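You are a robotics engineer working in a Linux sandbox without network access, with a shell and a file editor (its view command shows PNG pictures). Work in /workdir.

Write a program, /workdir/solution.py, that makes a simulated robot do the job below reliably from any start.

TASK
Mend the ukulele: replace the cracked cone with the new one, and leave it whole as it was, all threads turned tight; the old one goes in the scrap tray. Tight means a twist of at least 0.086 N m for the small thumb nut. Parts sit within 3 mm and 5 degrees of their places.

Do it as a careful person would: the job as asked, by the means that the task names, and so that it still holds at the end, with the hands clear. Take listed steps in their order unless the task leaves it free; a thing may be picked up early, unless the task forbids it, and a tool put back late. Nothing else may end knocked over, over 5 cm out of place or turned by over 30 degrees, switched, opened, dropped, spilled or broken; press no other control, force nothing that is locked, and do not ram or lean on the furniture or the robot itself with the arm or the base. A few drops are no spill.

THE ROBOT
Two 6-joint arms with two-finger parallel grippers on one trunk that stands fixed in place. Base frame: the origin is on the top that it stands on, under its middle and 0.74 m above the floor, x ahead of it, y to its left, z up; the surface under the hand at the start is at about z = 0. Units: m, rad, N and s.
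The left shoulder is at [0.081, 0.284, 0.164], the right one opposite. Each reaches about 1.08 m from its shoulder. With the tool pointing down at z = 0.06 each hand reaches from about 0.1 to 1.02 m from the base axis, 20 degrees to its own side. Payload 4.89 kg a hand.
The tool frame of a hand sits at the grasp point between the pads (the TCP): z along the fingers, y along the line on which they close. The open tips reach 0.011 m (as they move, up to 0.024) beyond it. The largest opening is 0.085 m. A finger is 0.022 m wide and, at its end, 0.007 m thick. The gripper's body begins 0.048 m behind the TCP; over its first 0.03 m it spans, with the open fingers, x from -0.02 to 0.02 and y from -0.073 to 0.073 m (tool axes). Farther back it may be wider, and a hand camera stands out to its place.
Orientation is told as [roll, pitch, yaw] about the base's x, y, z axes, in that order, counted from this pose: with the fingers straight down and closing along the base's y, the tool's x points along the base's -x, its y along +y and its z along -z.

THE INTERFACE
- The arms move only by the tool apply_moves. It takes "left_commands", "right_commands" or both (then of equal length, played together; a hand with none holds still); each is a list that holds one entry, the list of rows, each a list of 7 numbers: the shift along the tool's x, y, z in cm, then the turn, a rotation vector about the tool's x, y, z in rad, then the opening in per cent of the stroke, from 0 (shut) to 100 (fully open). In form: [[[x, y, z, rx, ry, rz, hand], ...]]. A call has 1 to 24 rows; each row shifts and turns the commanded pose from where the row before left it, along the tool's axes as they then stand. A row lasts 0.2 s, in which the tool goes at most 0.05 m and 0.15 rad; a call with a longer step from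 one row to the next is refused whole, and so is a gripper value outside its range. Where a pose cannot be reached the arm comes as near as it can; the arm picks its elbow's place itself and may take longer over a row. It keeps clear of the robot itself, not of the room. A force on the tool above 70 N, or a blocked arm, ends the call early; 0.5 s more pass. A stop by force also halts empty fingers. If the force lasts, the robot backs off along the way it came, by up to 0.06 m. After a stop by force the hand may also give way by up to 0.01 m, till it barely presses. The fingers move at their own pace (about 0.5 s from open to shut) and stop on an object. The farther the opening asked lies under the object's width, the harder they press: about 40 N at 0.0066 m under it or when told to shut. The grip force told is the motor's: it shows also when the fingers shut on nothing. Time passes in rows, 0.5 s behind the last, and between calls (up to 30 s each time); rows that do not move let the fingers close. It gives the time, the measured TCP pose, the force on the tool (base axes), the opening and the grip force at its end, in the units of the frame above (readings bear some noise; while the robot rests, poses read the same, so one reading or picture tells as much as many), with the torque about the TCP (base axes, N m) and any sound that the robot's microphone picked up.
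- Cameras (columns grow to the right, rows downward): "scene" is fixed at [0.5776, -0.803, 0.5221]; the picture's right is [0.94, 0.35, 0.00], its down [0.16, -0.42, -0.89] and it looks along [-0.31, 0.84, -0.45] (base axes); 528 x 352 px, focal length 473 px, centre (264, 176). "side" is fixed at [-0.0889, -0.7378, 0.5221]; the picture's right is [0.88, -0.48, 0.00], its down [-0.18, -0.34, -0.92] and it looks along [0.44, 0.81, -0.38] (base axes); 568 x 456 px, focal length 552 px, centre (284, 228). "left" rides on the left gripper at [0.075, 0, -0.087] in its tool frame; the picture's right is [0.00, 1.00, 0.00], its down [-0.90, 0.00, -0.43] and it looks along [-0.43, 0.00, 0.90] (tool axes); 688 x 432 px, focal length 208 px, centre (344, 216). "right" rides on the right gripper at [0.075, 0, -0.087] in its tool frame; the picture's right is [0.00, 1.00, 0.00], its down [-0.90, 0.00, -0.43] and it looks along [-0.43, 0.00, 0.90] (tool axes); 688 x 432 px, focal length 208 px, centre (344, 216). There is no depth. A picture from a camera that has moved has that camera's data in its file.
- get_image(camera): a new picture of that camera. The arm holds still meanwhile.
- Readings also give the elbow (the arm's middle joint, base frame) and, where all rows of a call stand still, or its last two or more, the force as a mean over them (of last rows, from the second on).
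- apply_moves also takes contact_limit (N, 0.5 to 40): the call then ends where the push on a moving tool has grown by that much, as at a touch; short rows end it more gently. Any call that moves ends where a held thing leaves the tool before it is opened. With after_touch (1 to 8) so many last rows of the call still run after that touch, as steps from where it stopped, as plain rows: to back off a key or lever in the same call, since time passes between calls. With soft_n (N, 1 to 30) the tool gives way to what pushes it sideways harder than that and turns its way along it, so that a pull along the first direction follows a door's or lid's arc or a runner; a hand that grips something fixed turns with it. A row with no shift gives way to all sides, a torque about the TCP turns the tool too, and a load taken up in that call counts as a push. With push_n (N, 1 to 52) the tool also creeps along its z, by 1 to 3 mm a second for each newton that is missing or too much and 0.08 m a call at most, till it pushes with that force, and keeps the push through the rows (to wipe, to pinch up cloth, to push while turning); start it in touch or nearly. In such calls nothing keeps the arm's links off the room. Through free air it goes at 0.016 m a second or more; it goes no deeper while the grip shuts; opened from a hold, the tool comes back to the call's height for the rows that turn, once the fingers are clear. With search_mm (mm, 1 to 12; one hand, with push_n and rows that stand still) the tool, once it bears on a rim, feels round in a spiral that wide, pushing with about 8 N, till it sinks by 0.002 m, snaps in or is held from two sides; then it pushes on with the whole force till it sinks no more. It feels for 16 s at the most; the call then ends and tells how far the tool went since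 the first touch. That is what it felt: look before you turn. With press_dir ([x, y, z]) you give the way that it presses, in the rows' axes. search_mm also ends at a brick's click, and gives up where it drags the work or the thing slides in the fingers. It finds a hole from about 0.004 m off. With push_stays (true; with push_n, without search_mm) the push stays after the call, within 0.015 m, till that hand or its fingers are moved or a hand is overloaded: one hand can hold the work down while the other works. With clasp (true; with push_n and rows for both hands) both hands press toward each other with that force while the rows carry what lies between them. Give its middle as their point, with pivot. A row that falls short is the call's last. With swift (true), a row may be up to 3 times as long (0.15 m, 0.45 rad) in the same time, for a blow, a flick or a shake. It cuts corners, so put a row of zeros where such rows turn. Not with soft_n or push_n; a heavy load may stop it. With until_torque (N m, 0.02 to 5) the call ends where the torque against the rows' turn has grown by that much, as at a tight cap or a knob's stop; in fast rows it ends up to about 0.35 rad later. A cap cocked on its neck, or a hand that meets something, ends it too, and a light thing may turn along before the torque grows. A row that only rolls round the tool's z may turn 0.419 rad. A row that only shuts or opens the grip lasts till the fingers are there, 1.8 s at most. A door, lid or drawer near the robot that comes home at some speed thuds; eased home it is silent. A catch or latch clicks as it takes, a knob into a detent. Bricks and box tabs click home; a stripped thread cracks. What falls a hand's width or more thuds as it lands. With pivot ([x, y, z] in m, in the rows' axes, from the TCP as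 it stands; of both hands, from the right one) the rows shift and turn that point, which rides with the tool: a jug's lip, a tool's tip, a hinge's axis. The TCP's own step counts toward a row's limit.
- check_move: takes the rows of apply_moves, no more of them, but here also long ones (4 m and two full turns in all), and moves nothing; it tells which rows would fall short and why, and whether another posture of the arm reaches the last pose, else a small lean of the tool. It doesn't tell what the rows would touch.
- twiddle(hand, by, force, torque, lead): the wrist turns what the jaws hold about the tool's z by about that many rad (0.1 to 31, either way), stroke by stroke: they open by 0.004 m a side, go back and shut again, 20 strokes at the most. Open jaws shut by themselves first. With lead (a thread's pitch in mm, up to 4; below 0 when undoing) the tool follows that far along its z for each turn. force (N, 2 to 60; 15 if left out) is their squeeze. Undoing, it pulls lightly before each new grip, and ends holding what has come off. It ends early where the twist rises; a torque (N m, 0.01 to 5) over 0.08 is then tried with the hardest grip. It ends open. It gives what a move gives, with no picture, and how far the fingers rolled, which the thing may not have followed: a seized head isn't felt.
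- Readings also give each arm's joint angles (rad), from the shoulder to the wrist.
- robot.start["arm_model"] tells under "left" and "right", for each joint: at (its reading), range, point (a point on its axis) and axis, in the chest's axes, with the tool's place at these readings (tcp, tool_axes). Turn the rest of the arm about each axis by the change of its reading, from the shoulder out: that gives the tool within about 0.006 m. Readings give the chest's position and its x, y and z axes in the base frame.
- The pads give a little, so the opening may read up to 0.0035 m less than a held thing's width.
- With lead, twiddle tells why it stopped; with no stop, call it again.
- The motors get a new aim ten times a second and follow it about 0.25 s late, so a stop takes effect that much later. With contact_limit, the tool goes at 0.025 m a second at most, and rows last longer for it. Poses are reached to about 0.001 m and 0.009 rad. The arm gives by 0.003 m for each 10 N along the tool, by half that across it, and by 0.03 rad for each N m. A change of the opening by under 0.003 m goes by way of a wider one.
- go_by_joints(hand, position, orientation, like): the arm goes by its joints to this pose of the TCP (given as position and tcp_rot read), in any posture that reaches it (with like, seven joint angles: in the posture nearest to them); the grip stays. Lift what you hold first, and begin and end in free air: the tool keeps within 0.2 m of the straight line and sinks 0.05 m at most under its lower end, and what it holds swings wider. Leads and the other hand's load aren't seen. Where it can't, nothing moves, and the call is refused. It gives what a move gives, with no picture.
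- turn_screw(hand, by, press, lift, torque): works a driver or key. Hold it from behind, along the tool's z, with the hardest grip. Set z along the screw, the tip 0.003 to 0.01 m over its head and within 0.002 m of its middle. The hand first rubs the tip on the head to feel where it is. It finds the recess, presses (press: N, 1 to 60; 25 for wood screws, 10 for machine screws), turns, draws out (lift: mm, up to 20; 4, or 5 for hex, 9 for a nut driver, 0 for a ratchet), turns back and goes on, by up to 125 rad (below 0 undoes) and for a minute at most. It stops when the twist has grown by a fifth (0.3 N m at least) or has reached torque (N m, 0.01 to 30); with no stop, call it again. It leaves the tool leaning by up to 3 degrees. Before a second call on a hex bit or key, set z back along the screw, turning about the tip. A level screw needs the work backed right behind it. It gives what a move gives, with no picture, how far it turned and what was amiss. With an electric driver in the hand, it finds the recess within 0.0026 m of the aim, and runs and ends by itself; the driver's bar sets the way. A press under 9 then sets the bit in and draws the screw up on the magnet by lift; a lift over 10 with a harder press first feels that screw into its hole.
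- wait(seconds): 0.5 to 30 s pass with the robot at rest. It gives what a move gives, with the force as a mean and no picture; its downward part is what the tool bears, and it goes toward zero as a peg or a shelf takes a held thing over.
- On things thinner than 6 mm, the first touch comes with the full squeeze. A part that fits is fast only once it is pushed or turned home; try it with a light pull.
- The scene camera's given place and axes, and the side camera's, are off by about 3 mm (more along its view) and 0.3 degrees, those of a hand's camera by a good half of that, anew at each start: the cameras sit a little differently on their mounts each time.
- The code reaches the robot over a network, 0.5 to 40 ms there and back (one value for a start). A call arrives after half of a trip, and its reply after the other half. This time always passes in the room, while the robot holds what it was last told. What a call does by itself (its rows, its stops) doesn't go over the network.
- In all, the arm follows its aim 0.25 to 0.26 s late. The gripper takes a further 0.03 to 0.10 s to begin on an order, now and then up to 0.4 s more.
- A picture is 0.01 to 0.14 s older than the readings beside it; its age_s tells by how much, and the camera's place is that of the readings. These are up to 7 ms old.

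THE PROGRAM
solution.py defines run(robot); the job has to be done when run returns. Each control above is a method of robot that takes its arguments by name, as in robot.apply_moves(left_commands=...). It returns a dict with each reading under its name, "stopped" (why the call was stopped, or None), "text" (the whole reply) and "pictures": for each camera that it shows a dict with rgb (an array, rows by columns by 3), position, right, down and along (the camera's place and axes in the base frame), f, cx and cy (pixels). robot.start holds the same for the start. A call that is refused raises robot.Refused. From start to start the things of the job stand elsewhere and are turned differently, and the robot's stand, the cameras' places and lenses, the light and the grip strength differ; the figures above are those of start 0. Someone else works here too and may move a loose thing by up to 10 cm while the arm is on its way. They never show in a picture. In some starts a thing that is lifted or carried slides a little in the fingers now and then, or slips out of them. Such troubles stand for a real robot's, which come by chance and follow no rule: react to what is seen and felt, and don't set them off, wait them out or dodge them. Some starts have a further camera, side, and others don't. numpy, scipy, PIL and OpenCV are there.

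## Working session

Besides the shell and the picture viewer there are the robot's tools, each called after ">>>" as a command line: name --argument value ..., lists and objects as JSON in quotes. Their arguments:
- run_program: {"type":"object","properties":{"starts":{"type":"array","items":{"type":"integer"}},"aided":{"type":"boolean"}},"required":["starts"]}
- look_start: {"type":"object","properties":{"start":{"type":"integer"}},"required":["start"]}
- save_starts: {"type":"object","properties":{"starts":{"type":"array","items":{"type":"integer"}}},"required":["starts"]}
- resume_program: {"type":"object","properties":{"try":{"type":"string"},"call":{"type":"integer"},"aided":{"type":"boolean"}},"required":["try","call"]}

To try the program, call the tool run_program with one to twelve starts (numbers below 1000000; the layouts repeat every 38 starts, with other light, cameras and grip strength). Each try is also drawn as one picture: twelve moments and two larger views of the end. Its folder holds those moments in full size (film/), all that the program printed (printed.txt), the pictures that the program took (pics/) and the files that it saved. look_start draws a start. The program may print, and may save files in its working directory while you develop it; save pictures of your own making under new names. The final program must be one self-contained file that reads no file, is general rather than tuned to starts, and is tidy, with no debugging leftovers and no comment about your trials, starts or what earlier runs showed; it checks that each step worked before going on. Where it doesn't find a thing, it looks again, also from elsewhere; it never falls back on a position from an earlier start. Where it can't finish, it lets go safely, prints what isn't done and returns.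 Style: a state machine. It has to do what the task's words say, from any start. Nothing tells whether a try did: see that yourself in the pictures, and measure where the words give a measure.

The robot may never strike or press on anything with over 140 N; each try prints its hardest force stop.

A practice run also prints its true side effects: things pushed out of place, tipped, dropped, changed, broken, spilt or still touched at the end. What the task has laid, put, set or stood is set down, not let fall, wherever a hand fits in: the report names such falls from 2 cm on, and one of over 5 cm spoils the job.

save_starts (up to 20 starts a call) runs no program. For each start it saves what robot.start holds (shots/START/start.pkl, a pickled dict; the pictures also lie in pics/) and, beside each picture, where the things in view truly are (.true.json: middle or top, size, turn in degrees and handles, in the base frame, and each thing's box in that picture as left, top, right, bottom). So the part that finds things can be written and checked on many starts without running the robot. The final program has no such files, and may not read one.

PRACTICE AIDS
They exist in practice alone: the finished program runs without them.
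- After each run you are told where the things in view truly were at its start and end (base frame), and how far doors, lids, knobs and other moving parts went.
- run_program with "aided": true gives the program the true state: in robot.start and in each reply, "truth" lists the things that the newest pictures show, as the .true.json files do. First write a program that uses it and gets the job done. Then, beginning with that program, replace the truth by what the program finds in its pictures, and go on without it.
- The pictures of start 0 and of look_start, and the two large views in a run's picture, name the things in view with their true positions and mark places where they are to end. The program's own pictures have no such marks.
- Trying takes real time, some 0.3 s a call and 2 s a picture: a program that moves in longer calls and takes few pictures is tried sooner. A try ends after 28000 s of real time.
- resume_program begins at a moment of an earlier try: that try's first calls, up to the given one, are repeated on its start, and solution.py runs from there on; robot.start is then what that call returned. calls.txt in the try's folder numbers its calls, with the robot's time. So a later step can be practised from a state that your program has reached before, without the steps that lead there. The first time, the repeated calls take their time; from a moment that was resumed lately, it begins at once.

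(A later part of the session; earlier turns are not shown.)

```bash
cd /workdir; cut -c1-200 runs/010_start3/log.txt | sed -n 1,330p
```

```text
[0 c0] ===== survey
[0 c0] > use left
[13 c8]   pic 1 <380.1 19.2 350.0|-0.2 25.2 -0.2>
[13 c8]     see BODY <306.9 -20.7 73.0|-0.5 0.0 0.0> s0.86 
[16 c11]   pic 2 <326.0 -19.1 174.2|0.3 28.8 -0.0>
[18 c14]   pic 3 <317.6 57.6 139.8|-0.2 0.0 0.2>
[21 c17]   pic 4 <317.7 -131.6 140.5|-0.2 0.0 0.2>
[25 c20]   pic 5 <304.9 -140.0 140.1|-90.0 0.0 0.1>
[32 c24]   pic 6 <306.8 -70.4 179.4|90.1 20.2 0.2>
[34 c27]   pic 7 <306.5 19.2 140.1|90.1 0.1 -0.3>
[34 c27]     see BODY <306.5 -20.6 73.0|-0.2 0.0 0.0> s0.80 
[34 c27]  calibrate -> None <307.1 -20.1 73.0|-0.0 0.0 0.0>
[40 c31] pic 8 <380.2 18.9 349.8|0.2 25.2 0.1>
[40 c31]   see NEW_CONE <267.7 10.5 73.0|-0.0 0.0 0.0> s0.25 TRUE(79 270 f0 y168 t0)
[40 c31]   see NEW_CONE <79.7 270.0 0.0|-0.0 0.0 0.0> s0.95 TRUE(79 270 f0 y168 t0)
[40 c31]   see NEW_CONE <600.0 -5.2 0.0|-0.0 0.0 0.0> s0.34 TRUE(79 270 f0 y168 t0)
[40 c31]   see NEW_CONE <-18.7 -18.5 0.0|-0.0 0.0 0.0> s0.20 TRUE(79 270 f0 y168 t0)
[40 c31]   see NEW_CONE <582.2 -76.7 0.0|-0.0 0.0 0.0> s0.13 TRUE(79 270 f0 y168 t0)
[40 c31]   see NEW_CONE <341.8 -253.3 0.0|-0.0 0.0 0.0> s0.21 TRUE(79 270 f0 y168 t0)
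[41 c33] pic 9 <379.8 20.4 349.8|0.2 25.2 0.1>
[41 c33]   see TRAY <487.5 167.3 0.0|18.2 0.0 0.0> s0.07 TRUE(524 207 f0 y-6 t0)
[44 c36] pic 10 <359.4 301.0 350.0|-0.1 25.1 0.0>
[44 c36]   see TRAY <516.3 217.3 0.0|64.2 0.0 0.0> s0.10 TRUE(524 207 f0 y-6 t0)
[47 c39] pic 11 <521.5 298.7 349.7|-0.1 25.3 0.0>
[47 c39]   see TRAY <526.2 207.2 0.0|-6.2 0.0 0.0> s0.85 TRUE(524 207 f0 y-6 t0)
[47 c39] ===== unscrew
[53 c45] pic 12 <307.2 63.1 133.5|-0.1 0.0 0.0>
[53 c45]   see BODY <306.9 -20.4 73.0|-0.0 0.0 0.0> s0.85 
[53 c45] settle <307.0 63.6 132.8|-0.0 0.0 0.0> 0.0007 -> None <307.2 63.1 133.5|-0.1 0.0 0.0> F[0.2, -0.2, -0.3] gap30.4
[55 c46] feel_to <307.0 63.6 112.8|-0.0 0.0 0.0> 5.0000 0.0030 -> False <307.9 64.0 112.2|-0.1 0.1 0.0> F[-0.7, 0.3, -0.2] gap30.4
[61 c54] settle <307.0 63.6 112.8|-0.0 0.0 0.0> -> None <306.9 63.9 113.0|-0.2 -0.1 -0.1> F[-0.2, -0.2, 0.7] gap30.4
[122 c55] twiddle -25 30 0.3000 -> . <306.1 64.8 114.2|109.8 -0.3 0.4> F[-0.2, -0.5, 0.6] gap27.7 rolled -14.486 T[-0.01, -0.01, -0.02]
[191 c56] twiddle -25 30 0.3000 -> . <306.4 63.8 115.6|109.5 0.3 0.6> F[-0.5, 0.5, 0.0] gap27.7 rolled -15.708 T[0.0, -0.03, 0.02]
[233 c57]  STOP it has come off its thread and is still held
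[233 c57] twiddle -25 30 0.3000 -> . <305.9 64.4 121.3|109.7 0.6 0.4> F[0.0, 0.1, -0.6] gap18.2 rolled -9.425 T[0.03, -0.01, 0.04]
[233 c57] > set_down <306.9 -134.4 73.0|-0.0 0.0 0.0>
[233 c57]  > carry <306.9 -134.4 73.0|-0.0 0.0 0.0> 0.0080
[234 c58]      ~ <306.4 63.9 107.5|109.7 0.6 0.4> TRUE(306 64 f108 y110 t1) gap18.2
[235 c59]       ~ <306.3 63.9 107.3|109.7 0.6 0.4> TRUE(306 64 f107 y110 t1) gap18.2
[235 c60]    pic 13 <306.4 64.3 142.1|109.7 0.6 0.4>
[235 c60]      see NUT <306.8 62.6 112.7|109.8 20.6 0.4> s0.41 TRUE(306 64 f107 y110 t1)
[235 c60]   check_hold -> True <-1.4 0.0 -29.4|0.0 20.0 0.0>
[239 c61]      ~ <307.3 -133.8 107.1|0.2 -0.1 -0.2> TRUE(308 -134 f100 y1 t21) gap18.2
[240 c62]       ~ <307.2 -133.6 107.0|0.3 0.1 -0.2> TRUE(308 -134 f100 y1 t21) gap18.2
[240 c63]    pic 14 <298.5 -133.6 135.2|0.4 -20.0 -0.2>
[240 c63]      see NUT <315.1 -133.6 99.8|0.4 -20.1 -0.2> s0.56 TRUE(308 -134 f100 y1 t21)
[240 c63]   check_hold -> True <3.4 0.0 -38.9|0.0 -0.1 -0.0>
[241 c64]       ~ <306.5 -134.7 81.8|0.0 0.1 -0.0> TRUE(304 -135 f86 y0 t1) gap18.2
[241 c64]   feel_to <303.5 -134.4 120.0|-0.0 0.1 0.0> 4.0000 0.0050 -> False <303.2 -134.7 120.8|0.0 0.2 0.0> F[0.6, -0.8, -0.1] gap18.2
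[245 c65]       ~ <306.7 -134.8 68.6|-0.0 -0.0 0.1> TRUE(304 -135 f73 y0 t1) gap18.2
[245 c65]   feel_to <303.5 -134.4 108.0|-0.0 0.1 0.0> -> True <303.3 -134.9 107.6|0.0 0.1 0.1> F[-0.7, 0.9, -0.4] gap18.2
[245 c65]  lower <306.9 -134.4 73.0|-0.0 0.0 0.0> -> -0.0044 <3.4 0.0 -38.9|0.0 -0.1 -0.0>
[245 c65]  > let_go
[246 c66]      ~ <306.7 -134.8 68.5|-0.0 -0.0 0.1> TRUE(304 -135 f73 y0 t0) gap31.6
[247 c67]  > find tail nut
[249 c71]   pic 15 <307.3 -135.3 140.7|0.0 0.1 0.1>
[249 c71]     see BODY <306.3 -19.4 73.0|0.2 0.0 0.0> s0.87 
[249 c71]     see NUT <303.7 -134.9 73.0|-0.0 0.0 0.0> s0.85 TRUE(304 -135 f73 y0 t0)
[249 c71] ===== unscrew
[253 c76] pic 16 <372.6 -71.6 123.7|0.0 0.1 0.1>
[253 c76]   see BODY <306.2 -19.9 73.0|0.2 0.0 0.0> s0.75 
[253 c76] settle <372.3 -71.6 123.3|-0.0 0.0 0.0> 0.0007 -> None <372.6 -71.6 123.7|0.0 0.1 0.1> F[-0.3, -0.1, 0.5] gap29.7
[255 c77] feel_to <372.3 -71.6 103.3|-0.0 0.0 0.0> 5.0000 0.0030 -> False <372.6 -71.6 103.2|0.0 0.1 0.1> F[0.5, 0.3, 0.4] gap29.7
[255 c77] settle <372.3 -71.6 103.3|-0.0 0.0 0.0> -> None <372.6 -71.6 103.2|0.0 0.1 0.1> F[0.5, 0.3, 0.4] gap29.7
[329 c78] twiddle -25 30 0.3000 -> . <372.1 -69.6 106.7|109.1 -0.1 0.8> F[-0.6, 1.1, -0.5] gap27.8 rolled -17.628 T[-0.03, 0.01, 0.03]
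[400 c79] twiddle -25 30 0.3000 -> . <372.6 -70.5 108.8|109.7 0.6 0.3> F[-0.6, -0.3, 0.6] gap27.8 rolled -15.708 T[-0.01, 0.04, -0.02]
[429 c80]  STOP it has come off its thread and is still held
[429 c80] twiddle -25 30 0.3000 -> . <371.8 -69.6 114.2|110.1 0.7 0.1> F[0.1, -0.2, -0.6] gap17.8 rolled -6.283 T[0.0, -0.03, -0.01]
[429 c80] > set_down <354.5 -127.7 73.0|0.2 0.0 0.0>
[429 c80]  > carry <354.5 -127.7 73.0|0.2 0.0 0.0> 0.0080
[430 c81]      ~ <371.9 -69.6 91.1|110.1 0.6 0.1> TRUE(372 -70 f89 y117 t1) gap17.8
[430 c82]    pic 17 <371.8 -69.3 119.4|110.1 0.6 0.1>
[430 c82]      see NUT <368.9 -61.6 92.3|110.0 -51.8 0.1> s0.68 TRUE(372 -70 f89 y117 t1)
[430 c82]   check_hold -> True <8.5 0.0 -27.0|0.0 -52.5 -0.0>
[434 c83]      ~ <354.4 -128.4 91.6|0.3 0.0 -0.0> TRUE(353 -128 f89 y4 t52) gap17.8
[435 c84]       ~ <354.4 -128.3 91.3|-0.0 0.0 -0.0> TRUE(353 -128 f88 y4 t52) gap17.8
[435 c85]    pic 18 <370.6 -128.3 114.5|-0.0 52.5 -0.0>
[435 c85]      see NUT <353.6 -128.3 98.5|-0.0 17.5 0.0> s0.37 TRUE(353 -128 f88 y4 t52)
[435 c85]   check_hold -> False <8.5 0.0 -27.0|0.0 -52.5 -0.0>
[436 c86]       ~ <354.8 -127.6 81.3|0.1 0.0 -0.1> TRUE(353 -127 f78 y4 t52) gap17.8
[436 c86]   feel_to <370.8 -127.7 104.3|-0.0 52.5 -0.0> 4.0000 0.0050 -> False <371.0 -127.5 104.5|-0.0 52.5 -0.1> F[-0.2, -0.3, 0.4] gap17.8
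[439 c87]       ~ <354.4 -127.2 73.1|0.1 0.0 -0.0> TRUE(353 -127 f70 y4 t52) gap17.8
[439 c87]   feel_to <370.8 -127.7 92.3|-0.0 52.5 -0.0> -> True <370.6 -127.2 96.3|0.1 52.5 0.0> F[-0.8, -0.1, 0.9] gap17.8
[439 c87]  lower <354.5 -127.7 73.0|0.2 0.0 0.0> -> 0.0000 <8.5 0.0 -27.0|0.0 -52.5 -0.0>
[439 c87]  > let_go
[440 c88]      ~ <354.4 -127.2 73.0|0.1 0.0 -0.0> TRUE(359 -125 f72 y-3 t90) gap31.6
[441 c89]  > find far nut
[446 c95]   pic 19 <353.5 -127.2 133.7|0.0 0.1 0.0>
[446 c95]     see BODY <305.8 -19.3 73.0|0.4 0.0 0.0> s0.85 
[446 c95]     see NUT <359.4 -125.3 73.0|0.1 0.0 0.0> s0.56 TRUE(359 -125 f72 y-3 t90)
[446 c95] ===== unscrew
[451 c101] pic 20 <240.5 -71.7 122.9|0.0 0.1 0.0>
[451 c101]   see BODY <305.8 -19.4 73.0|0.4 0.0 0.0> s0.85 
[451 c101] settle <240.2 -71.8 123.3|-0.0 0.0 0.0> 0.0007 -> None <240.5 -71.7 122.9|0.0 0.1 0.0> F[0.4, -0.4, 0.4] gap29.7
[453 c102] feel_to <240.2 -71.8 103.3|-0.0 0.0 0.0> 5.0000 0.0030 -> False <239.8 -71.5 103.3|0.0 0.1 0.0> F[-0.1, 1.1, -1.1] gap29.7
[460 c112] settle <240.2 -71.8 103.3|-0.0 0.0 0.0> -> None <240.4 -71.8 102.9|0.1 0.3 -0.1> F[0.1, -0.6, -0.4] gap29.7
[532 c113] twiddle -25 30 0.3000 -> . <239.6 -71.2 105.3|100.2 0.7 0.0> F[0.1, -0.8, -0.2] gap27.7 rolled -17.453 T[0.0, 0.03, 0.02]
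[602 c114] twiddle -25 30 0.3000 -> . <238.9 -70.5 107.2|100.2 0.5 -0.7> F[-0.2, -0.7, 1.1] gap27.7 rolled -15.708 T[0.01, 0.05, -0.02]
[631 c115]  STOP it has come off its thread and is still held
[631 c115] twiddle -25 30 0.3000 -> . <238.5 -70.0 112.1|100.3 0.4 -0.5> F[0.1, 0.3, -1.4] gap17.8 rolled -6.283 T[-0.01, -0.02, 0.01]
[631 c115] > set_down <258.6 -127.7 73.0|0.4 0.0 0.0>
[631 c115]  > carry <258.6 -127.7 73.0|0.4 0.0 0.0> 0.0080
[632 c116]      ~ <238.9 -70.7 91.7|100.3 0.5 -0.5> TRUE(239 -71 f92 y102 t1) gap17.8
[632 c117]       ~ <238.9 -70.6 91.4|100.3 0.4 -0.5> TRUE(239 -71 f91 y102 t1) gap17.8
[632 c118]    pic 21 <238.6 -70.5 119.7|100.3 0.4 -0.5>
[632 c118]      see NUT <239.3 -73.0 92.0|100.0 31.8 -0.6> s0.39 TRUE(239 -71 f91 y102 t1)
[632 c118]   check_hold -> True <-2.4 0.0 -27.7|-0.0 31.4 -0.0>
[637 c119]      ~ <258.7 -127.8 91.5|-0.1 -0.0 -0.1> TRUE(257 -128 f88 y1 t30) gap17.8
[637 c120]       ~ <258.6 -127.7 91.4|0.0 0.0 -0.1> TRUE(257 -128 f87 y1 t30) gap17.8
[637 c121]    pic 22 <246.2 -127.6 116.3|0.1 -31.3 -0.2>
[637 c121]      see NUT <264.2 -127.7 90.6|0.1 -29.8 -0.2> s0.68 TRUE(257 -128 f87 y1 t30)
[637 c121]   check_hold -> True <2.0 0.0 -31.3|-0.0 1.6 0.0>
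[639 c122]       ~ <258.1 -127.8 80.8|-0.1 0.1 0.0> TRUE(256 -128 f84 y1 t0) gap17.8
[639 c122]   feel_to <255.8 -127.7 112.2|0.0 -1.6 -0.0> 4.0000 0.0050 -> False <255.3 -127.8 112.0|-0.1 -1.4 -0.0> F[0.5, -0.5, -0.7] gap17.8
[642 c123]       ~ <258.6 -127.4 69.8|-0.1 0.1 0.0> TRUE(256 -127 f73 y1 t1) gap17.8
[642 c123]   feel_to <255.8 -127.7 100.2|0.0 -1.6 -0.0> -> True <255.8 -127.4 101.0|-0.1 -1.5 -0.0> F[-1.0, -0.9, 0.6] gap17.8
[642 c123]  lower <258.6 -127.7 73.0|0.4 0.0 0.0> -> -0.0032 <2.0 0.0 -31.3|-0.0 1.6 0.0>
[642 c123]  > let_go
[643 c124]      ~ <258.6 -127.4 69.7|-0.1 0.1 0.0> TRUE(256 -127 f73 y1 t0) gap31.6
[644 c125]  > find near nut
[646 c129]   pic 23 <258.8 -127.3 133.4|0.2 -0.2 0.1>
[646 c129]     see BODY <305.2 -18.3 73.0|0.4 0.0 0.0> s0.87 
[646 c129]     see NUT <256.0 -127.7 73.0|-0.1 0.0 0.0> s0.87 TRUE(256 -127 f73 y1 t0)
[646 c129] ===== unscrew
[646 c129] ===== strip
[646 c129] > pick tailpiece
[646 c129]  > find tailpiece
[652 c135]   pic 24 <305.4 50.7 132.5|-89.3 0.0 0.1>
[652 c135]     see BODY <304.4 -18.7 73.0|0.3 0.0 0.0> s0.86 
[652 c135]     see TAILPIECE <304.0 64.7 75.0|0.3 0.0 0.0> s0.79 TRUE(304 65 f75 y1 t0)
[655 c137]  feel_to <304.1 49.7 114.3|-89.7 0.0 0.0> 6.0000 0.0050 -> False <304.2 50.4 113.6|-89.6 0.2 -0.3> F[-0.1, -0.3, -0.2] gap49.4
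[655 c138]  pic 25 <304.2 50.4 113.6|-89.6 0.2 -0.3>
[655 c138]    see TAILPIECE <303.8 65.3 75.0|1.0 0.0 0.0> s0.75 TRUE(304 65 f75 y1 t0)
[655 c138]  settle <304.1 50.3 114.3|-89.0 0.0 0.0> 0.0007 -> None <304.2 50.4 113.6|-89.6 0.2 -0.3> F[-0.1, -0.3, -0.2] gap49.4
[657 c139]  feel_to <304.1 50.3 98.3|-89.0 0.0 0.0> 5.0000 0.0030 -> False <304.5 50.3 99.2|-89.1 0.0 0.2> F[-0.4, -0.2, -0.1] gap49.4
[657 c139]  settle <304.1 50.3 98.3|-89.0 0.0 0.0> 0.0005 -> None <304.5 50.3 99.2|-89.1 0.0 0.2> F[-0.4, -0.2, -0.1] gap49.4
[658 c140]  shut -> None <304.4 50.4 99.3|-89.1 0.0 0.2> F[0.0, 0.1, 0.2] gap34.3
[658 c141]   pic 26 <304.4 50.4 99.3|-89.1 0.0 0.2>
[658 c141]     see TAILPIECE <303.9 65.7 75.0|-0.2 0.0 0.0> s0.90 TRUE(304 65 f75 y1 t0)
[658 c141]  take tailpiece <303.8 65.3 75.0|1.0 0.0 0.0> -> None <-15.3 -0.3 -24.3|88.8 0.2 -0.0>
[658 c141] > set_down <363.3 -168.4 73.0|0.3 0.0 0.0>
[658 c141]  > carry <363.3 -168.4 73.0|0.3 0.0 0.0> 0.0080
[660 c142]      ~ <303.5 65.3 106.1|-0.2 0.0 0.0> TRUE(304 65 f106 y1 t0) gap34.3
[661 c143]       ~ <303.4 65.4 106.3|-0.2 0.0 0.0> TRUE(304 65 f107 y1 t0) gap34.3
[661 c144]    pic 27 <303.9 50.1 130.6|-89.1 0.0 0.2>
[661 c144]      see TAILPIECE <303.5 63.9 105.0|-0.3 -0.0 -1.3> s0.68 TRUE(304 65 f107 y1 t0)
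[661 c144]   check_hold -> False <-15.3 -0.3 -24.3|88.8 0.2 -0.0>
[664 c145]      ~ <364.0 -168.0 106.8|0.3 0.1 -0.2> TRUE(364 -169 f106 y1 t0) gap34.3
[665 c146]       ~ <364.2 -168.3 106.4|0.3 0.1 -0.3> TRUE(364 -169 f106 y1 t0) gap34.3
[665 c147]    pic 28 <364.8 -183.5 130.8|-88.6 -0.3 0.1>
[665 c147]      see TAILPIECE <364.2 -170.3 104.2|0.3 0.0 -1.9> s0.74 TRUE(364 -169 f106 y1 t0)
[665 c147]   check_hold -> False <-15.3 -0.3 -24.3|88.8 0.2 -0.0>
[667 c148]       ~ <362.1 -168.1 81.3|0.3 -0.1 0.2> TRUE(362 -169 f81 y1 t0) gap34.3
[667 c148]   feel_to <363.9 -183.7 105.3|-88.5 0.0 0.2> 4.0000 0.0050 -> False <362.7 -183.5 105.5|-88.6 0.2 0.3> F[0.0, -0.1, -1.7] gap34.3
[670 c149]       ~ <363.7 -168.7 73.2|0.3 -0.1 0.2> TRUE(364 -169 f73 y1 t0) gap34.3
[670 c149]   feel_to <363.9 -183.7 93.3|-88.5 0.0 0.2> -> True <364.3 -184.1 97.4|-88.6 0.2 0.2> F[0.1, 0.5, -0.3] gap34.3
[670 c149]  lower <363.3 -168.4 73.0|0.3 0.0 0.0> -> 0.0001 <-15.3 -0.3 -24.3|88.8 0.2 -0.0>
[670 c149]  > let_go
[670 c150]      ~ <363.7 -168.6 73.1|0.3 -0.1 0.2> TRUE(364 -169 f73 y1 t0) gap47.9
[672 c151]  > find tailpiece
[674 c155]   pic 29 <363.7 -184.0 129.9|-89.8 -0.1 0.1>
[674 c155]     see BODY <304.9 -18.2 73.0|0.4 0.0 0.0> s0.83 
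[674 c155]     see TAILPIECE <363.5 -169.2 73.0|1.4 0.0 0.0> s0.95 TRUE(364 -169 f73 y1 t0)
[674 c155] ===== strip
[681 c160]  pic 30 <381.5 19.7 350.7|0.1 25.7 0.0>
[684 c163]  pic 31 <360.0 299.6 350.0|0.1 25.2 0.1>
[686 c166]  pic 32 <520.4 300.5 349.9|0.1 25.1 0.1>
[686 c166] free_place 0.0920 -> <304.9 221.8 0.0|0.4 0.0 0.0> 
[686 c166] > pick cover plate
[686 c166]  > find cover plate
[693 c172]   pic 33 <305.0 -17.9 152.4|0.4 -0.1 -0.1>
[693 c172]     see BODY <304.7 -18.7 73.0|0.5 0.0 0.0> s0.88 
[693 c172]     see PLATE <304.7 -18.7 73.0|0.6 0.0 0.0> s0.88 TRUE(305 -18 f73 y1 t0)
[696 c174]  feel_to <304.7 -18.7 131.3|0.6 0.0 0.0> 6.0000 0.0050 -> False <305.6 -19.0 131.5|0.4 -0.1 -0.1> F[-0.2, 0.1, -0.9] gap31.9
[696 c175]  pic 34 <305.6 -19.0 131.5|0.4 -0.1 -0.1>
[696 c175]    see PLATE <304.8 -18.7 73.0|0.6 0.0 0.0> s0.86 TRUE(305 -18 f73 y1 t0)
[696 c176]  settle <304.8 -18.7 131.3|0.6 0.0 0.0> 0.0007 -> None <304.6 -18.4 131.5|0.4 -0.1 -0.1> F[0.4, 0.1, -0.3] gap31.9
[698 c177]  feel_to <304.8 -18.7 115.3|0.6 0.0 0.0> 5.0000 0.0030 -> False <304.5 -18.6 115.5|0.9 -0.1 -0.1> F[0.0, 0.2, 0.6] gap31.9
[698 c177]  settle <304.8 -18.7 115.3|0.6 0.0 0.0> 0.0005 -> None <304.5 -18.6 115.5|0.9 -0.1 -0.1> F[0.0, 0.2, 0.6] gap31.9
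[699 c178]  shut -> None <304.6 -18.6 115.4|0.9 0.4 0.1> F[0.1, 0.3, 0.8] gap16.1
[699 c179]   pic 35 <304.6 -18.6 115.4|0.9 0.4 0.1>
[699 c179]     see PLATE <304.7 -18.7 73.0|0.7 0.0 0.0> s0.87 TRUE(305 -18 f73 y1 t0)
[699 c179]  take cover plate <304.8 -18.7 73.0|0.6 0.0 0.0> -> None <0.4 -0.2 -42.4|-0.2 -0.4 -0.1>
[699 c179] > set_down <304.9 221.8 0.0|0.4 0.0 0.0>
[699 c179]  > carry <304.9 221.8 0.0|0.4 0.0 0.0> 0.0080
[701 c180]      ~ <304.0 -19.2 101.1|0.7 0.0 0.0> TRUE(304 -19 f101 y1 t0) gap16.1
[701 c181]       ~ <304.0 -19.1 101.2|0.7 0.0 0.0> TRUE(304 -19 f101 y1 t0) gap16.1
[701 c182]    pic 36 <303.9 -19.0 143.6|0.9 0.4 0.1>
[701 c182]      see PLATE <304.0 -19.1 101.1|0.7 -0.1 0.0> s0.72 TRUE(304 -19 f101 y1 t0)
[701 c182]   check_hold -> False <0.4 -0.2 -42.4|-0.2 -0.4 -0.1>
[705 c183]      ~ <305.5 211.3 101.5|0.7 -0.1 0.2> TRUE(306 211 f101 y1 t0) gap16.1
[706 c184]      ~ <305.4 211.3 48.0|0.1 -0.2 -0.3> TRUE(306 211 f47 y0 t0) gap16.1
[707 c185]      ~ <305.3 221.6 48.2|0.1 0.1 0.3> TRUE(306 222 f48 y0 t0) gap16.1
[707 c186]       ~ <305.3 221.3 48.1|0.1 0.1 0.3> TRUE(305 222 f47 y0 t0) gap16.1
[707 c187]    pic 37 <305.3 221.2 90.5|0.3 0.5 0.4>
[707 c187]      see PLATE <305.3 221.3 47.9|0.1 0.0 0.3> s0.89 TRUE(305 222 f47 y0 t0)
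[707 c187]   check_hold -> False <0.4 -0.2 -42.4|-0.2 -0.4 -0.1>
[710 c188]       ~ <304.6 221.3 7.5|0.6 -0.0 -0.3> TRUE(305 222 f7 y1 t0) gap16.1
[710 c188]   feel_to <304.8 221.9 50.4|0.6 0.4 0.1> 4.0000 0.0050 -> False <304.5 221.6 49.9|0.8 0.4 -0.2> F[0.3, -0.1, -0.9] gap16.1
[713 c189]       ~ <305.2 221.7 0.1|0.6 -0.2 0.2> TRUE(305 222 f0 y1 t0) gap16.1
[713 c189]   feel_to <304.8 221.9 38.4|0.6 0.4 0.1> -> True <304.9 221.7 42.5|0.8 0.2 0.3> F[0.5, -0.7, -1.2] gap16.1
[713 c189]  lower <304.9 221.8 0.0|0.4 0.0 0.0> -> 0.0001 <0.4 -0.2 -42.4|-0.2 -0.4 -0.1>
[713 c189]  > let_go
[714 c190]      ~ <305.2 221.7 0.0|0.6 -0.2 0.2> TRUE(305 222 f0 y1 t0) gap30.2
[715 c191]  > find cover plate
[717 c195]   pic 38 <305.1 221.6 78.9|0.8 0.3 -0.2>
[717 c195]     see PLATE <305.2 221.5 0.0|0.7 0.0 0.0> s0.94 TRUE(305 222 f0 y1 t0)
[717 c195] ===== strip
[717 c195] > pick biscuit bridge
[717 c195]  > find biscuit bridge
[722 c201]   pic 39 <304.8 -18.1 136.0|0.3 -0.1 -0.3>
[722 c201]     see BODY <304.7 -18.6 73.0|0.5 0.0 0.0> s0.88 
[722 c201]     see BISCUIT <304.9 -18.5 66.0|0.3 0.0 0.0> s0.94 TRUE(305 -18 f66 y0 t0)
[725 c203]  feel_to <304.9 -18.5 120.3|0.3 0.0 0.0> 6.0000 0.0050 -> False <304.8 -18.6 120.9|0.3 -0.3 0.3> F[0.5, 0.2, -0.5] gap20.6
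[725 c204]  pic 40 <304.8 -18.6 120.9|0.3 -0.3 0.3>
[725 c204]    see BISCUIT <305.9 -18.6 66.0|0.4 0.0 0.0> s0.89 TRUE(305 -18 f66 y0 t0)
[726 c206]  settle <305.9 -18.6 120.3|0.4 0.0 0.0> 0.0007 -> None <306.2 -18.4 119.4|0.6 0.1 0.0> F[1.1, -0.2, -0.4] gap20.6
[728 c207]  feel_to <305.9 -18.6 104.3|0.4 0.0 0.0> 5.0000 0.0030 -> False <305.5 -18.6 104.5|0.3 -0.1 0.0> F[0.5, 0.6, -0.7] gap20.6
[728 c207]  settle <305.9 -18.6 104.3|0.4 0.0 0.0> 0.0005 -> None <305.5 -18.6 104.5|0.3 -0.1 0.0> F[0.5, 0.6, -0.7] gap20.6
[729 c208]  shut -> None <305.4 -18.6 104.5|0.3 -0.1 0.0> F[-0.1, -0.3, 0.2] gap4.2
[729 c209]   pic 41 <305.4 -18.6 104.5|0.3 -0.1 0.0>
[729 c209]     see BISCUIT <305.6 -18.7 66.0|1.3 0.0 0.0> s0.83 TRUE(305 -18 f66 y0 t0)
[729 c209]  take biscuit bridge <305.9 -18.6 66.0|0.4 0.0 0.0> -> None <0.1 -0.1 -38.5|1.0 0.1 0.0>
[729 c209] > set_down <248.0 -169.1 73.0|0.5 0.0 0.0>
[729 c209]  > carry <248.0 -169.1 73.0|0.5 0.0 0.0> 0.0080
[731 c210]      ~ <305.7 -18.7 95.1|1.3 0.0 0.0> TRUE(305 -18 f66 y0 t0) gap4.6
[732 c211]    STOP stopped in row 1 (left hand): the held thing left the tool; the commanded pose is now the measured one
[732 c211]       ~ <305.7 -18.7 95.0|1.3 0.0 0.0> TRUE(305 -18 f66 y0 t0) gap0.0
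[732 c211]    !! TROUBLE check_hold the part left the fingers
[732 c211] > recover
[733 c213] ===== strip
[733 c213] > pick biscuit bridge
[733 c213]  > find biscuit bridge
[735 c216]   pic 42 <305.6 -18.4 136.2|1.3 0.3 0.1>
[735 c216]     see BODY <304.8 -18.6 73.0|0.5 0.0 0.0> s0.88 
[735 c216]     see BISCUIT <305.0 -18.3 66.0|0.1 0.0 0.0> s0.94 TRUE(305 -18 f66 y0 t0)
[738 c218]  feel_to <305.0 -18.3 120.3|0.1 0.0 0.0> 6.0000 0.0050 -> False <304.5 -19.1 120.9|0.3 -0.1 -0.1> F[-0.5, 0.6, -0.5] gap20.0
[738 c219]  pic 43 <304.5 -19.1 120.9|0.3 -0.1 -0.1>
[738 c219]    see BISCUIT <305.3 -18.5 66.0|0.1 0.0 0.0> s0.89 TRUE(305 -18 f66 y0 t0)
[738 c220]  settle <305.3 -18.5 120.3|0.1 0.0 0.0> 0.0007 -> None <305.2 -18.1 121.0|-0.2 -0.1 -0.1> F[0.9, -0.7, 0.1] gap20.0
[740 c221]  feel_to <305.3 -18.5 104.3|0.1 0.0 0.0> 5.0000 0.0030 -> False <305.8 -18.7 104.1|0.3 -0.1 0.0> F[0.0, -0.7, -0.5] gap20.0
[742 c224]  settle <305.3 -18.5 104.3|0.1 0.0 0.0> 0.0005 -> None <305.5 -18.8 104.2|-0.1 0.2 0.1> F[-0.5, 0.3, 0.7] gap20.0
[743 c225]  shut -> None <305.6 -18.9 104.4|-0.1 0.2 0.1> F[1.1, 0.8, -0.5] gap4.0
[743 c226]   pic 44 <305.6 -18.9 104.4|-0.1 0.2 0.1>
[743 c226]     see BISCUIT <305.7 -19.1 66.0|0.4 0.0 0.0> s0.84 TRUE(305 -19 f65 y0 t0)
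[743 c226]  take biscuit bridge <305.3 -18.5 66.0|0.1 0.0 0.0> -> None <0.2 -0.3 -38.4|0.5 -0.2 -0.1>
[743 c226] > set_down <248.1 -169.1 73.0|0.5 0.0 0.0>
[743 c226]  > carry <248.1 -169.1 73.0|0.5 0.0 0.0> 0.0080
[745 c227]      ~ <305.3 -18.7 94.0|0.4 0.0 0.0> TRUE(305 -18 f93 y0 t0) gap4.0
[745 c228]       ~ <305.4 -18.8 94.0|0.4 0.0 0.0> TRUE(305 -19 f93 y0 t0) gap4.0
[745 c229]    pic 45 <305.3 -18.6 132.4|-0.1 0.2 0.1>
[745 c229]      see BISCUIT <305.7 -18.8 92.9|0.4 0.2 0.0> s0.93 TRUE(305 -19 f93 y0 t0)
[745 c229]   check_hold -> False <0.2 -0.3 -38.4|0.5 -0.2 -0.1>
[748 c230]      ~ <248.3 -169.2 95.5|0.4 0.0 0.0> TRUE(248 -169 f95 y0 t0) gap4.0
[749 c231]       ~ <248.6 -168.9 95.6|0.4 0.0 0.0> TRUE(248 -169 f95 y0 t0) gap4.0
[749 c232]    pic 46 <248.5 -168.7 134.0|-0.1 0.2 0.1>
[749 c232]      see BISCUIT <249.0 -168.9 93.3|0.4 1.9 0.0> s0.89 TRUE(248 -169 f95 y0 t0)
[749 c232]   check_hold -> False <0.2 -0.3 -38.4|0.5 -0.2 -0.1>
[750 c233]       ~ <248.5 -169.2 80.7|0.4 0.0 0.0> TRUE(248 -169 f80 y0 t0) gap4.0
[750 c233]   feel_to <248.0 -168.9 119.4|-0.1 0.2 0.1> 4.0000 0.0050 -> False <248.4 -169.0 119.1|-0.1 0.2 0.1> F[0.6, -0.3, 0.4] gap4.0
[752 c234]       ~ <248.4 -169.1 73.4|0.4 0.0 0.0> TRUE(248 -169 f73 y0 t0) gap4.0
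[752 c234]   feel_to <248.0 -168.9 107.4|-0.1 0.2 0.1> -> True <248.3 -168.9 111.8|-0.1 0.2 0.1> F[-0.4, -0.2, 0.1] gap4.0
[752 c234]  lower <248.1 -169.1 73.0|0.5 0.0 0.0> -> 0.0004 <0.2 -0.3 -38.4|0.5 -0.2 -0.1>
[752 c234]  > let_go
[753 c235]      ~ <248.2 -169.1 73.3|0.9 0.1 0.0> TRUE(248 -169 f73 y0 t0) gap18.2
[754 c236]  > find biscuit bridge
[756 c240]   pic 47 <248.6 -168.8 143.0|0.4 -0.3 -0.1>
[756 c240]     see BODY <305.2 -18.1 73.0|0.4 0.0 0.0> s0.97 
[756 c240]     see BISCUIT <248.0 -169.2 73.0|0.3 0.0 0.0> s0.96 TRUE(248 -169 f73 y0 t0)
[756 c240] ===== strip
[756 c240] ===== scrap
[756 c240] > pick cracked cone
[756 c240]  > find cracked cone
[760 c244]   pic 48 <305.6 -18.1 139.0|0.1 0.2 0.0>
[760 c244]     see BODY <304.7 -18.7 73.0|0.5 0.0 0.0> s0.89 
[760 c244]     see OLD_CONE <303.7 -18.1 45.0|0.4 0.0 0.0> s0.81 TRUE(305 -18 f45 y1 t0)
[763 c246]  feel_to <303.7 -18.1 104.6|-0.0 0.0 0.0> 6.0000 0.0050 -> False <304.0 -18.7 105.3|0.1 0.2 0.0> F[0.4, 0.3, 0.5] gap55.9
[763 c247]  pic 49 <304.0 -18.7 105.3|0.1 0.2 0.0>
[763 c247]    see OLD_CONE <304.7 -20.1 45.0|0.4 0.0 0.0> s0.73 TRUE(305 -18 f45 y1 t0)
[764 c249]  settle <304.7 -20.1 104.6|-0.0 0.0 0.0> 0.0007 -> None <304.9 -19.9 104.9|-0.3 -0.1 -0.1> F[-1.6, -0.5, 0.0] gap55.9
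[766 c250]  feel_to <304.7 -20.1 88.6|-0.0 0.0 0.0> 5.0000 0.0030 -> False <304.4 -19.4 88.4|0.2 -0.1 0.0> F[-0.2, -0.3, -0.1] gap55.9
[768 c253]  settle <304.7 -20.1 88.6|-0.0 0.0 0.0> 0.0005 -> None <304.3 -20.0 88.1|0.2 -0.1 0.0> F[0.4, 0.2, -0.3] gap55.9
[769 c254]  shut -> None <305.1 -20.2 89.0|0.2 -0.1 -0.1> F[0.8, 0.1, -0.1] gap40.1
[769 c255]   pic 50 <305.1 -20.2 89.0|0.2 -0.1 -0.1>
[769 c255]     see OLD_CONE <304.7 -21.6 45.0|0.4 0.0 0.0> s0.68 TRUE(305 -20 f45 y1 t0)
[769 c255]  take cracked cone <304.7 -20.1 45.0|0.4 0.0 0.0> -> None <-0.5 -1.3 -44.0|0.0 0.1 0.1>
[769 c255] > carry <526.2 207.2 4.0|-6.2 0.0 0.0> 0.0440
[771 c256]     ~ <304.7 -22.5 99.3|0.2 0.0 0.0> TRUE(305 -21 f99 y1 t0) gap40.1
[772 c257]      ~ <304.7 -22.5 99.0|0.2 0.0 0.0> TRUE(305 -21 f99 y1 t0) gap40.1
[772 c258]   pic 51 <305.1 -21.1 143.0|0.2 -0.1 -0.1>
[772 c258]     see OLD_CONE <309.7 -22.5 98.0|0.2 -8.6 -0.0> s0.66 TRUE(305 -21 f99 y1 t0)
[772 c258]  check_hold -> False <-0.5 -1.3 -44.0|0.0 0.1 0.1>
[776 c259]     ~ <305.1 212.5 99.4|-0.3 0.3 0.3> TRUE(306 214 f99 y0 t0) gap40.1
[777 c260]     ~ <303.9 211.7 48.1|0.2 -0.2 0.1> TRUE(304 213 f48 y0 t0) gap40.1
[780 c261]     ~ <526.2 205.9 47.7|0.2 -0.2 -0.4> TRUE(527 208 f47 y0 t0) gap40.1
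[781 c262]    ~ <525.9 205.8 47.7|0.2 -0.2 -0.4> TRUE(526 207 f47 y0 t0) gap40.1
[781 c263] pic 52 <526.1 207.5 91.7|0.2 -0.3 -0.5>
[781 c263]   see TRAY <523.4 206.2 0.0|-5.8 0.0 0.0> s0.77 TRUE(524 207 f0 y-6 t0)
[782 c264]     ~ <524.0 207.2 48.0|0.2 0.1 0.2> TRUE(524 208 f48 y0 t0) gap40.1
[782 c265]     ~ <523.5 206.0 47.6|-0.4 0.1 0.2> TRUE(524 207 f47 y0 t0) gap40.1
[782 c265] settle <523.8 207.6 92.0|0.0 -0.1 -0.1> 0.0010 -> None <524.0 207.2 91.6|-0.4 0.0 0.1> F[0.9, 0.4, -0.7] gap40.1
[785 c266]     ~ <523.8 205.7 11.9|-0.0 -0.0 -0.1> TRUE(524 207 f12 y0 t0) gap40.1
[785 c266] feel_to <523.8 207.6 56.0|0.0 -0.1 -0.1> 3.0000 0.0030 -> False <524.2 207.1 55.9|0.0 -0.1 -0.2> F[-0.6, -0.1, -0.2] gap40.1
[788 c267]      ~ <523.9 205.8 3.9|-0.0 -0.0 -0.1> TRUE(524 207 f4 y0 t0) gap40.1
[788 c267]  feel_to <523.8 207.6 44.0|0.0 -0.1 -0.1> -> True <524.3 207.2 47.9|0.0 -0.1 -0.2> F[0.1, 0.1, 0.4] gap40.1
[788 c267] lower <523.4 206.2 4.0|-5.8 0.0 0.0> -> -0.0001 <-0.5 -1.3 -44.0|0.0 0.1 0.1>
[788 c267] > let_go
[789 c268]     ~ <523.9 205.8 3.9|-0.0 -0.0 -0.1> TRUE(524 207 f4 y0 t0) gap53.4
[792 c273] pic 53 <524.1 206.8 98.9|0.0 -0.1 -0.2>
[792 c273]   see OLD_CONE <522.6 206.3 4.0|-5.8 0.0 0.0> s0.77 TRUE(524 207 f4 y0 t0)
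[792 c273] ===== rebuild
[792 c273] > use right
[808 c282]   pic 54 <322.5 -18.0 173.0|0.1 28.8 0.2>
[810 c285]   pic 55 <314.8 61.8 139.9|0.3 0.0 0.3>
[812 c288]   pic 56 <313.4 -128.5 140.1|-0.2 0.2 -0.1>
[816 c291]   pic 57 <307.2 -139.0 140.0|-90.0 0.1 0.1>
[823 c295]   pic 58 <305.2 -68.6 180.4|89.9 20.2 -0.1>
[825 c298]   pic 59 <304.8 21.4 140.2|90.0 0.3 0.1>
[825 c298]     see BODY <309.3 -20.0 73.0|0.4 0.0 0.0> s0.89 
[825 c298]  calibrate -> None <305.0 -18.5 73.0|0.4 0.0 0.0>
[825 c298] > pick new cone
[825 c298]  > find new cone
[831 c304]   pic 60 <80.6 269.9 94.2|90.0 -0.2 0.0>
[831 c304]     see NEW_CONE <78.9 270.4 0.0|-0.0 0.0 0.0> s0.92 TRUE(79 270 f0 y168 t0)
[834 c306]  feel_to <78.9 270.4 59.6|90.0 0.0 0.0> 6.0000 0.0050 -> False <78.1 270.0 59.7|90.0 -0.1 0.0> F[0.5, -0.7, 0.2] gap55.9
[834 c307]  pic 61 <78.1 270.0 59.7|90.0 -0.1 0.0>
[834 c307]    see NEW_CONE <78.9 270.1 0.0|-0.0 0.0 0.0> s0.91 TRUE(79 270 f0 y168 t0)
[835 c308]  settle <78.9 270.1 59.6|90.0 0.0 0.0> 0.0007 -> None <78.2 270.2 59.7|90.0 0.3 0.1> F[0.2, 0.1, 0.3] gap55.9
[836 c309]  feel_to <78.9 270.1 43.6|90.0 0.0 0.0> 5.0000 0.0030 -> False <78.7 270.1 43.1|90.0 -0.1 0.0> F[-0.7, 0.6, 0.5] gap55.9
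[836 c309]  settle <78.9 270.1 43.6|90.0 0.0 0.0> 0.0005 -> None <78.7 270.1 43.1|90.0 -0.1 0.0> F[-0.7, 0.6, 0.5] gap55.9
```

```bash
cd /workdir; cut -c1-170 runs/010_start3/log.txt | sed -n 331,420p; cat runs/010_start3/printed.txt | tail -30
```

```text
[838 c310]  shut -> None <78.5 270.1 43.2|90.0 -0.1 0.0> F[0.2, -0.3, 0.6] gap38.7
[838 c311]   pic 62 <78.5 270.1 43.2|90.0 -0.1 0.0>
[838 c311]     see NEW_CONE <78.6 270.2 0.0|-0.0 0.0 0.0> s0.92 TRUE(78 270 f0 y168 t0)
[838 c311]  take new cone <78.9 270.1 0.0|-0.0 0.0 0.0> -> None <-0.0 -0.1 -43.2|-0.0 0.1 -0.0>
[838 c311] > seat
[838 c311]  > carry <305.0 -18.5 45.0|0.4 0.0 0.0> 0.0310
[840 c312]      ~ <78.8 270.4 47.3|90.0 0.1 -0.1> TRUE(79 268 f25 y165 t15) gap38.7
[841 c313]       ~ <78.8 270.3 47.8|90.0 0.1 -0.1> TRUE(79 268 f25 y165 t15) gap38.7
[841 c314]    pic 63 <78.6 270.3 91.0|90.0 0.0 -0.1>
[841 c314]      see NEW_CONE <78.8 264.3 48.5|90.0 15.4 -0.1> s0.69 TRUE(79 268 f25 y165 t15)
[841 c314]   check_hold -> True <-6.0 -0.1 -42.5|-0.0 15.4 -0.0>
[844 c315]      ~ <305.9 212.7 47.4|90.5 -0.1 0.2> TRUE(306 213 f46 y166 t1) gap38.7
[845 c316]      ~ <305.4 211.3 99.5|89.9 -0.1 0.1> TRUE(305 211 f98 y166 t1) gap38.7
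[848 c317]      ~ <304.1 -17.8 99.0|89.9 -0.1 0.1> TRUE(304 -18 f98 y166 t1) gap38.7
[849 c318]       ~ <304.1 -17.6 99.1|89.9 -0.1 0.1> TRUE(304 -18 f98 y166 t1) gap38.7
[849 c319]    pic 64 <304.0 -23.1 141.6|89.9 -15.5 0.1>
[849 c319]      see NEW_CONE <304.1 -17.5 98.9|89.9 -0.1 0.1> s0.70 TRUE(304 -18 f98 y166 t1)
[849 c319]   check_hold -> False <-6.0 -0.1 -42.5|-0.0 15.4 -0.0>
[851 c320]       ~ <305.9 -19.1 75.9|90.0 0.1 -0.4> TRUE(306 -19 f75 y166 t0) gap38.7
[851 c320]   feel_to <304.9 -24.0 118.5|90.0 -15.4 -0.0> 4.0000 0.0050 -> False <305.5 -24.6 118.4|90.1 -15.4 -0.4> F[-0.8, 0.4, -0.4] gap38.7
[851 c321]  pic 65 <305.5 -24.6 118.4|90.1 -15.4 -0.4>
[851 c321]     see NEW_CONE <305.9 -19.1 74.5|90.0 -0.7 -0.4> s0.56 TRUE(306 -19 f75 y166 t0)
[851 c321]  check_hold . -> False <-6.0 -0.1 -42.5|-0.0 15.4 -0.0>
[851 c321]    see BODY <304.5 -18.2 73.0|0.5 0.0 0.0> s0.98 
[852 c322]      ~ <304.7 -18.6 75.9|89.9 -0.1 0.1> TRUE(305 -19 f74 y166 t1) gap38.7
[852 c323]      ~ <303.8 -18.5 75.8|89.9 -0.1 0.1> TRUE(304 -18 f74 y166 t1) gap38.7
[853 c324]      ~ <304.6 -18.1 76.3|89.9 -0.1 0.1> TRUE(304 -18 f75 y166 t1) gap38.7
[853 c324]  settle <304.4 -23.7 118.5|90.0 -15.4 -0.0> -> None <304.5 -23.6 118.8|89.9 -15.5 0.1> F[0.0, 0.3, 0.2] gap38.7
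[858 c325]       ~ <304.8 -19.0 53.6|89.9 -0.1 0.1> TRUE(305 -19 f52 y166 t1) gap38.7
[861 c326]       ~ <304.8 -19.5 45.6|90.0 0.0 -0.2> TRUE(305 -20 f45 y166 t0) gap38.7
[861 c326]   feel_to <304.4 -23.7 83.5|90.0 -15.4 -0.0> -> True <304.5 -25.0 88.1|90.0 -15.4 -0.2> F[-0.4, -0.6, -0.2] gap38.7
[861 c326]  lower <304.5 -18.2 45.0|0.5 0.0 0.0> -> 0.0006 <-6.0 -0.1 -42.5|-0.0 15.4 -0.0>
[861 c326] > let_go
[862 c327]     ~ <304.8 -19.5 45.6|90.0 0.0 -0.2> TRUE(305 -20 f45 y166 t0) gap53.5
[866 c333]  pic 66 <304.7 -18.3 139.9|89.9 0.2 -0.1>
[866 c333]    see BODY <304.7 -18.3 73.0|0.5 0.0 0.0> s0.99 
[866 c333]    see NEW_CONE <304.8 -20.0 45.0|0.5 0.0 0.0> s0.76 TRUE(305 -20 f45 y166 t0)
[866 c333] sits new cone -> True 
[866 c333] ===== rebuild
[866 c333] > use left
[880 c339] > pick biscuit bridge
[880 c339]  > find biscuit bridge
[884 c344]   pic 67 <247.7 -169.4 144.0|0.2 0.0 -0.4>
[884 c344]     see BODY <305.1 -18.6 73.0|0.4 0.0 0.0> s0.97 
[884 c344]     see BISCUIT <248.0 -169.6 73.0|-0.0 0.0 0.0> s0.96 TRUE(248 -169 f73 y0 t0)
[886 c346]  feel_to <248.0 -169.6 127.3|-0.0 0.0 0.0> 6.0000 0.0050 -> False <248.5 -169.6 126.8|0.2 0.0 -0.3> F[0.2, -0.2, -0.4] gap19.4
[886 c347]  pic 68 <248.5 -169.6 126.8|0.2 0.0 -0.3>
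[886 c347]    see BISCUIT <248.2 -169.4 73.0|0.3 0.0 0.0> s0.90 TRUE(248 -169 f73 y0 t0)
[886 c347]  settle <248.2 -169.4 127.3|0.3 0.0 0.0> 0.0007 -> None <248.5 -169.6 126.8|0.2 0.0 -0.3> F[0.2, -0.2, -0.4] gap19.4
[888 c348]  feel_to <248.2 -169.4 111.3|0.3 0.0 0.0> 5.0000 0.0030 -> False <248.3 -169.3 111.5|0.2 0.2 0.1> F[-0.2, -0.5, 0.5] gap19.4
[888 c348]  settle <248.2 -169.4 111.3|0.3 0.0 0.0> 0.0005 -> None <248.3 -169.3 111.5|0.2 0.2 0.1> F[-0.2, -0.5, 0.5] gap19.4
[890 c349]  shut -> None <248.3 -169.2 111.5|0.2 0.1 0.0> F[-0.1, 0.2, 2.0] gap3.8
[890 c350]   pic 69 <248.3 -169.2 111.5|0.2 0.1 0.0>
[890 c350]     see BISCUIT <248.1 -169.5 73.0|0.7 0.0 0.0> s0.85 TRUE(248 -169 f73 y0 t0)
[890 c350]  take biscuit bridge <248.2 -169.4 73.0|0.3 0.0 0.0> -> None <-0.2 -0.3 -38.5|0.5 -0.1 -0.0>
[890 c350] > seat
[890 c350]  > carry <305.1 -18.6 66.0|0.4 0.0 0.0> 0.0090
[891 c351]      ~ <247.9 -169.3 94.5|0.7 -0.0 0.1> TRUE(248 -169 f94 y0 t0) gap3.8
[892 c352]       ~ <247.8 -169.3 94.4|0.7 -0.0 0.1> TRUE(248 -169 f94 y0 t0) gap3.8
[892 c353]    pic 70 <248.0 -169.1 132.9|0.2 0.1 0.1>
[892 c353]      see BISCUIT <248.2 -169.3 92.1|0.7 2.4 0.1> s0.90 TRUE(248 -169 f94 y0 t0)
[892 c353]   check_hold -> False <-0.2 -0.3 -38.5|0.5 -0.1 -0.0>
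[894 c354]   STOP stopped in row 7 (left hand): the held thing left the tool; the commanded pose is now the measured one
[894 c354]      ~ <280.9 -81.8 94.8|0.6 0.1 -0.2> TRUE(302 -73 f40 y78 t149) gap0.0
[894 c354]   !! TROUBLE carry the part left the fingers
[894 c354] > recover
[895 c356] ===== rebuild
[895 c356] > use left
[895 c356] > pick biscuit bridge
[895 c356]  > find biscuit bridge
[898 c360]   pic 71 <246.7 -169.5 142.8|0.7 0.2 -0.1>
[898 c360]     see BODY <305.0 -18.7 73.0|0.4 0.0 0.0> s0.96 
[898 c360]     see BISCUIT <256.5 -170.5 73.0|1.0 0.0 0.0> s0.35 TRUE(302 -73 f40 y78 t149)
[904 c365]   pic 72 <380.7 17.5 349.8|0.3 24.9 0.1>
[904 c365]     see BISCUIT <300.7 -72.4 73.0|7.4 0.0 0.0> s0.45 TRUE(302 -73 f40 y78 t149)
[904 c365]     see BISCUIT <-64.3 -22.1 0.0|-8.2 0.0 0.0> s0.21 TRUE(302 -73 f40 y78 t149)
[904 c365]     see BISCUIT <-64.9 17.6 0.0|31.9 0.0 0.0> s0.22 TRUE(302 -73 f40 y78 t149)
[904 c365]     see BISCUIT <407.6 -89.0 0.0|3.8 0.0 0.0> s0.27 TRUE(302 -73 f40 y78 t149)
[908 c370]   pic 73 <300.9 -71.8 142.5|7.6 -0.2 0.0>
[908 c370]     see BODY <305.0 -18.7 73.0|0.5 0.0 0.0> s0.83 
[908 c370]     see BISCUIT <295.5 -72.3 73.0|1.7 0.0 0.0> s0.34 TRUE(302 -73 f40 y78 t149)
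[915 c375]   pic 74 <361.6 300.2 349.7|-0.3 25.2 -0.2>
[915 c375]     see BISCUIT <300.1 -60.2 73.0|-16.4 0.0 0.0> s0.41 TRUE(302 -73 f40 y78 t149)
[915 c375]     see BISCUIT <240.9 71.4 0.0|34.2 0.0 0.0> s0.38 TRUE(302 -73 f40 y78 t149)
[922 c381]   pic 75 <299.3 -59.1 143.9|-16.4 -0.2 -0.3>
[922 c381]     see BODY <304.7 -18.2 73.0|0.5 0.0 0.0> s0.90 
[922 c381]     see BISCUIT <296.2 -69.0 73.0|-3.4 0.0 0.0> s0.36 TRUE(302 -73 f40 y78 t149)
[925 c383]   STOP stopped in row 2 (left hand): the force on the tool passed its limit at 70 N (the readings are from after the stop); the commanded pose is now the measu
[925 c383]   !! TROUBLE find the arm was stopped on its way
[925 c383] > recover
While trying to take off the tailpiece, the cover plate and the biscuit bridge: the part left the fingers.
While trying to fit the new cone, the biscuit bridge, the cover plate and the tailpiece: the part left the fingers.
While trying to fit the new cone, the biscuit bridge, the cover plate and the tailpiece: the arm was stopped on its way.
While trying to fit the new cone, the biscuit bridge, the cover plate and the tailpiece: the arm was stopped on its way.
While trying to fit the new cone, the biscuit bridge, the cover plate and the tailpiece: the arm was stopped on its way.
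While trying to fit the new cone, the biscuit bridge, the cover plate and the tailpiece: the left arm cannot get there.
~~~^^
  File "solution.py", line 984, in run
    self.recover()
    ~~~~~~~~~~~~^^
  File "solution.py", line 1172, in w
    try: r=fn(self,*a,**k)
           ~~^^^^^^^^^^^^^
  File "solution.py", line 999, in recover
    arm.rise_to(CLEAR, 0.015)
    ~~~~~~~~~~~^^^^^^^^^^^^^^
  File "solution.py", line 574, in rise_to
    self.move(raised(self.pose, height - self.pose[2, 3]), step)
    ~~~~~~~~~^^^^^^^^^^^^^^^^^^^^^^^^^^^^^^^^^^^^^^^^^^^^^^^^^^^
  File "solution.py", line 538, in move
    raise Trouble(f"the {self.side} arm cannot get there")
<run_path>.Trouble: the left arm cannot get there
```

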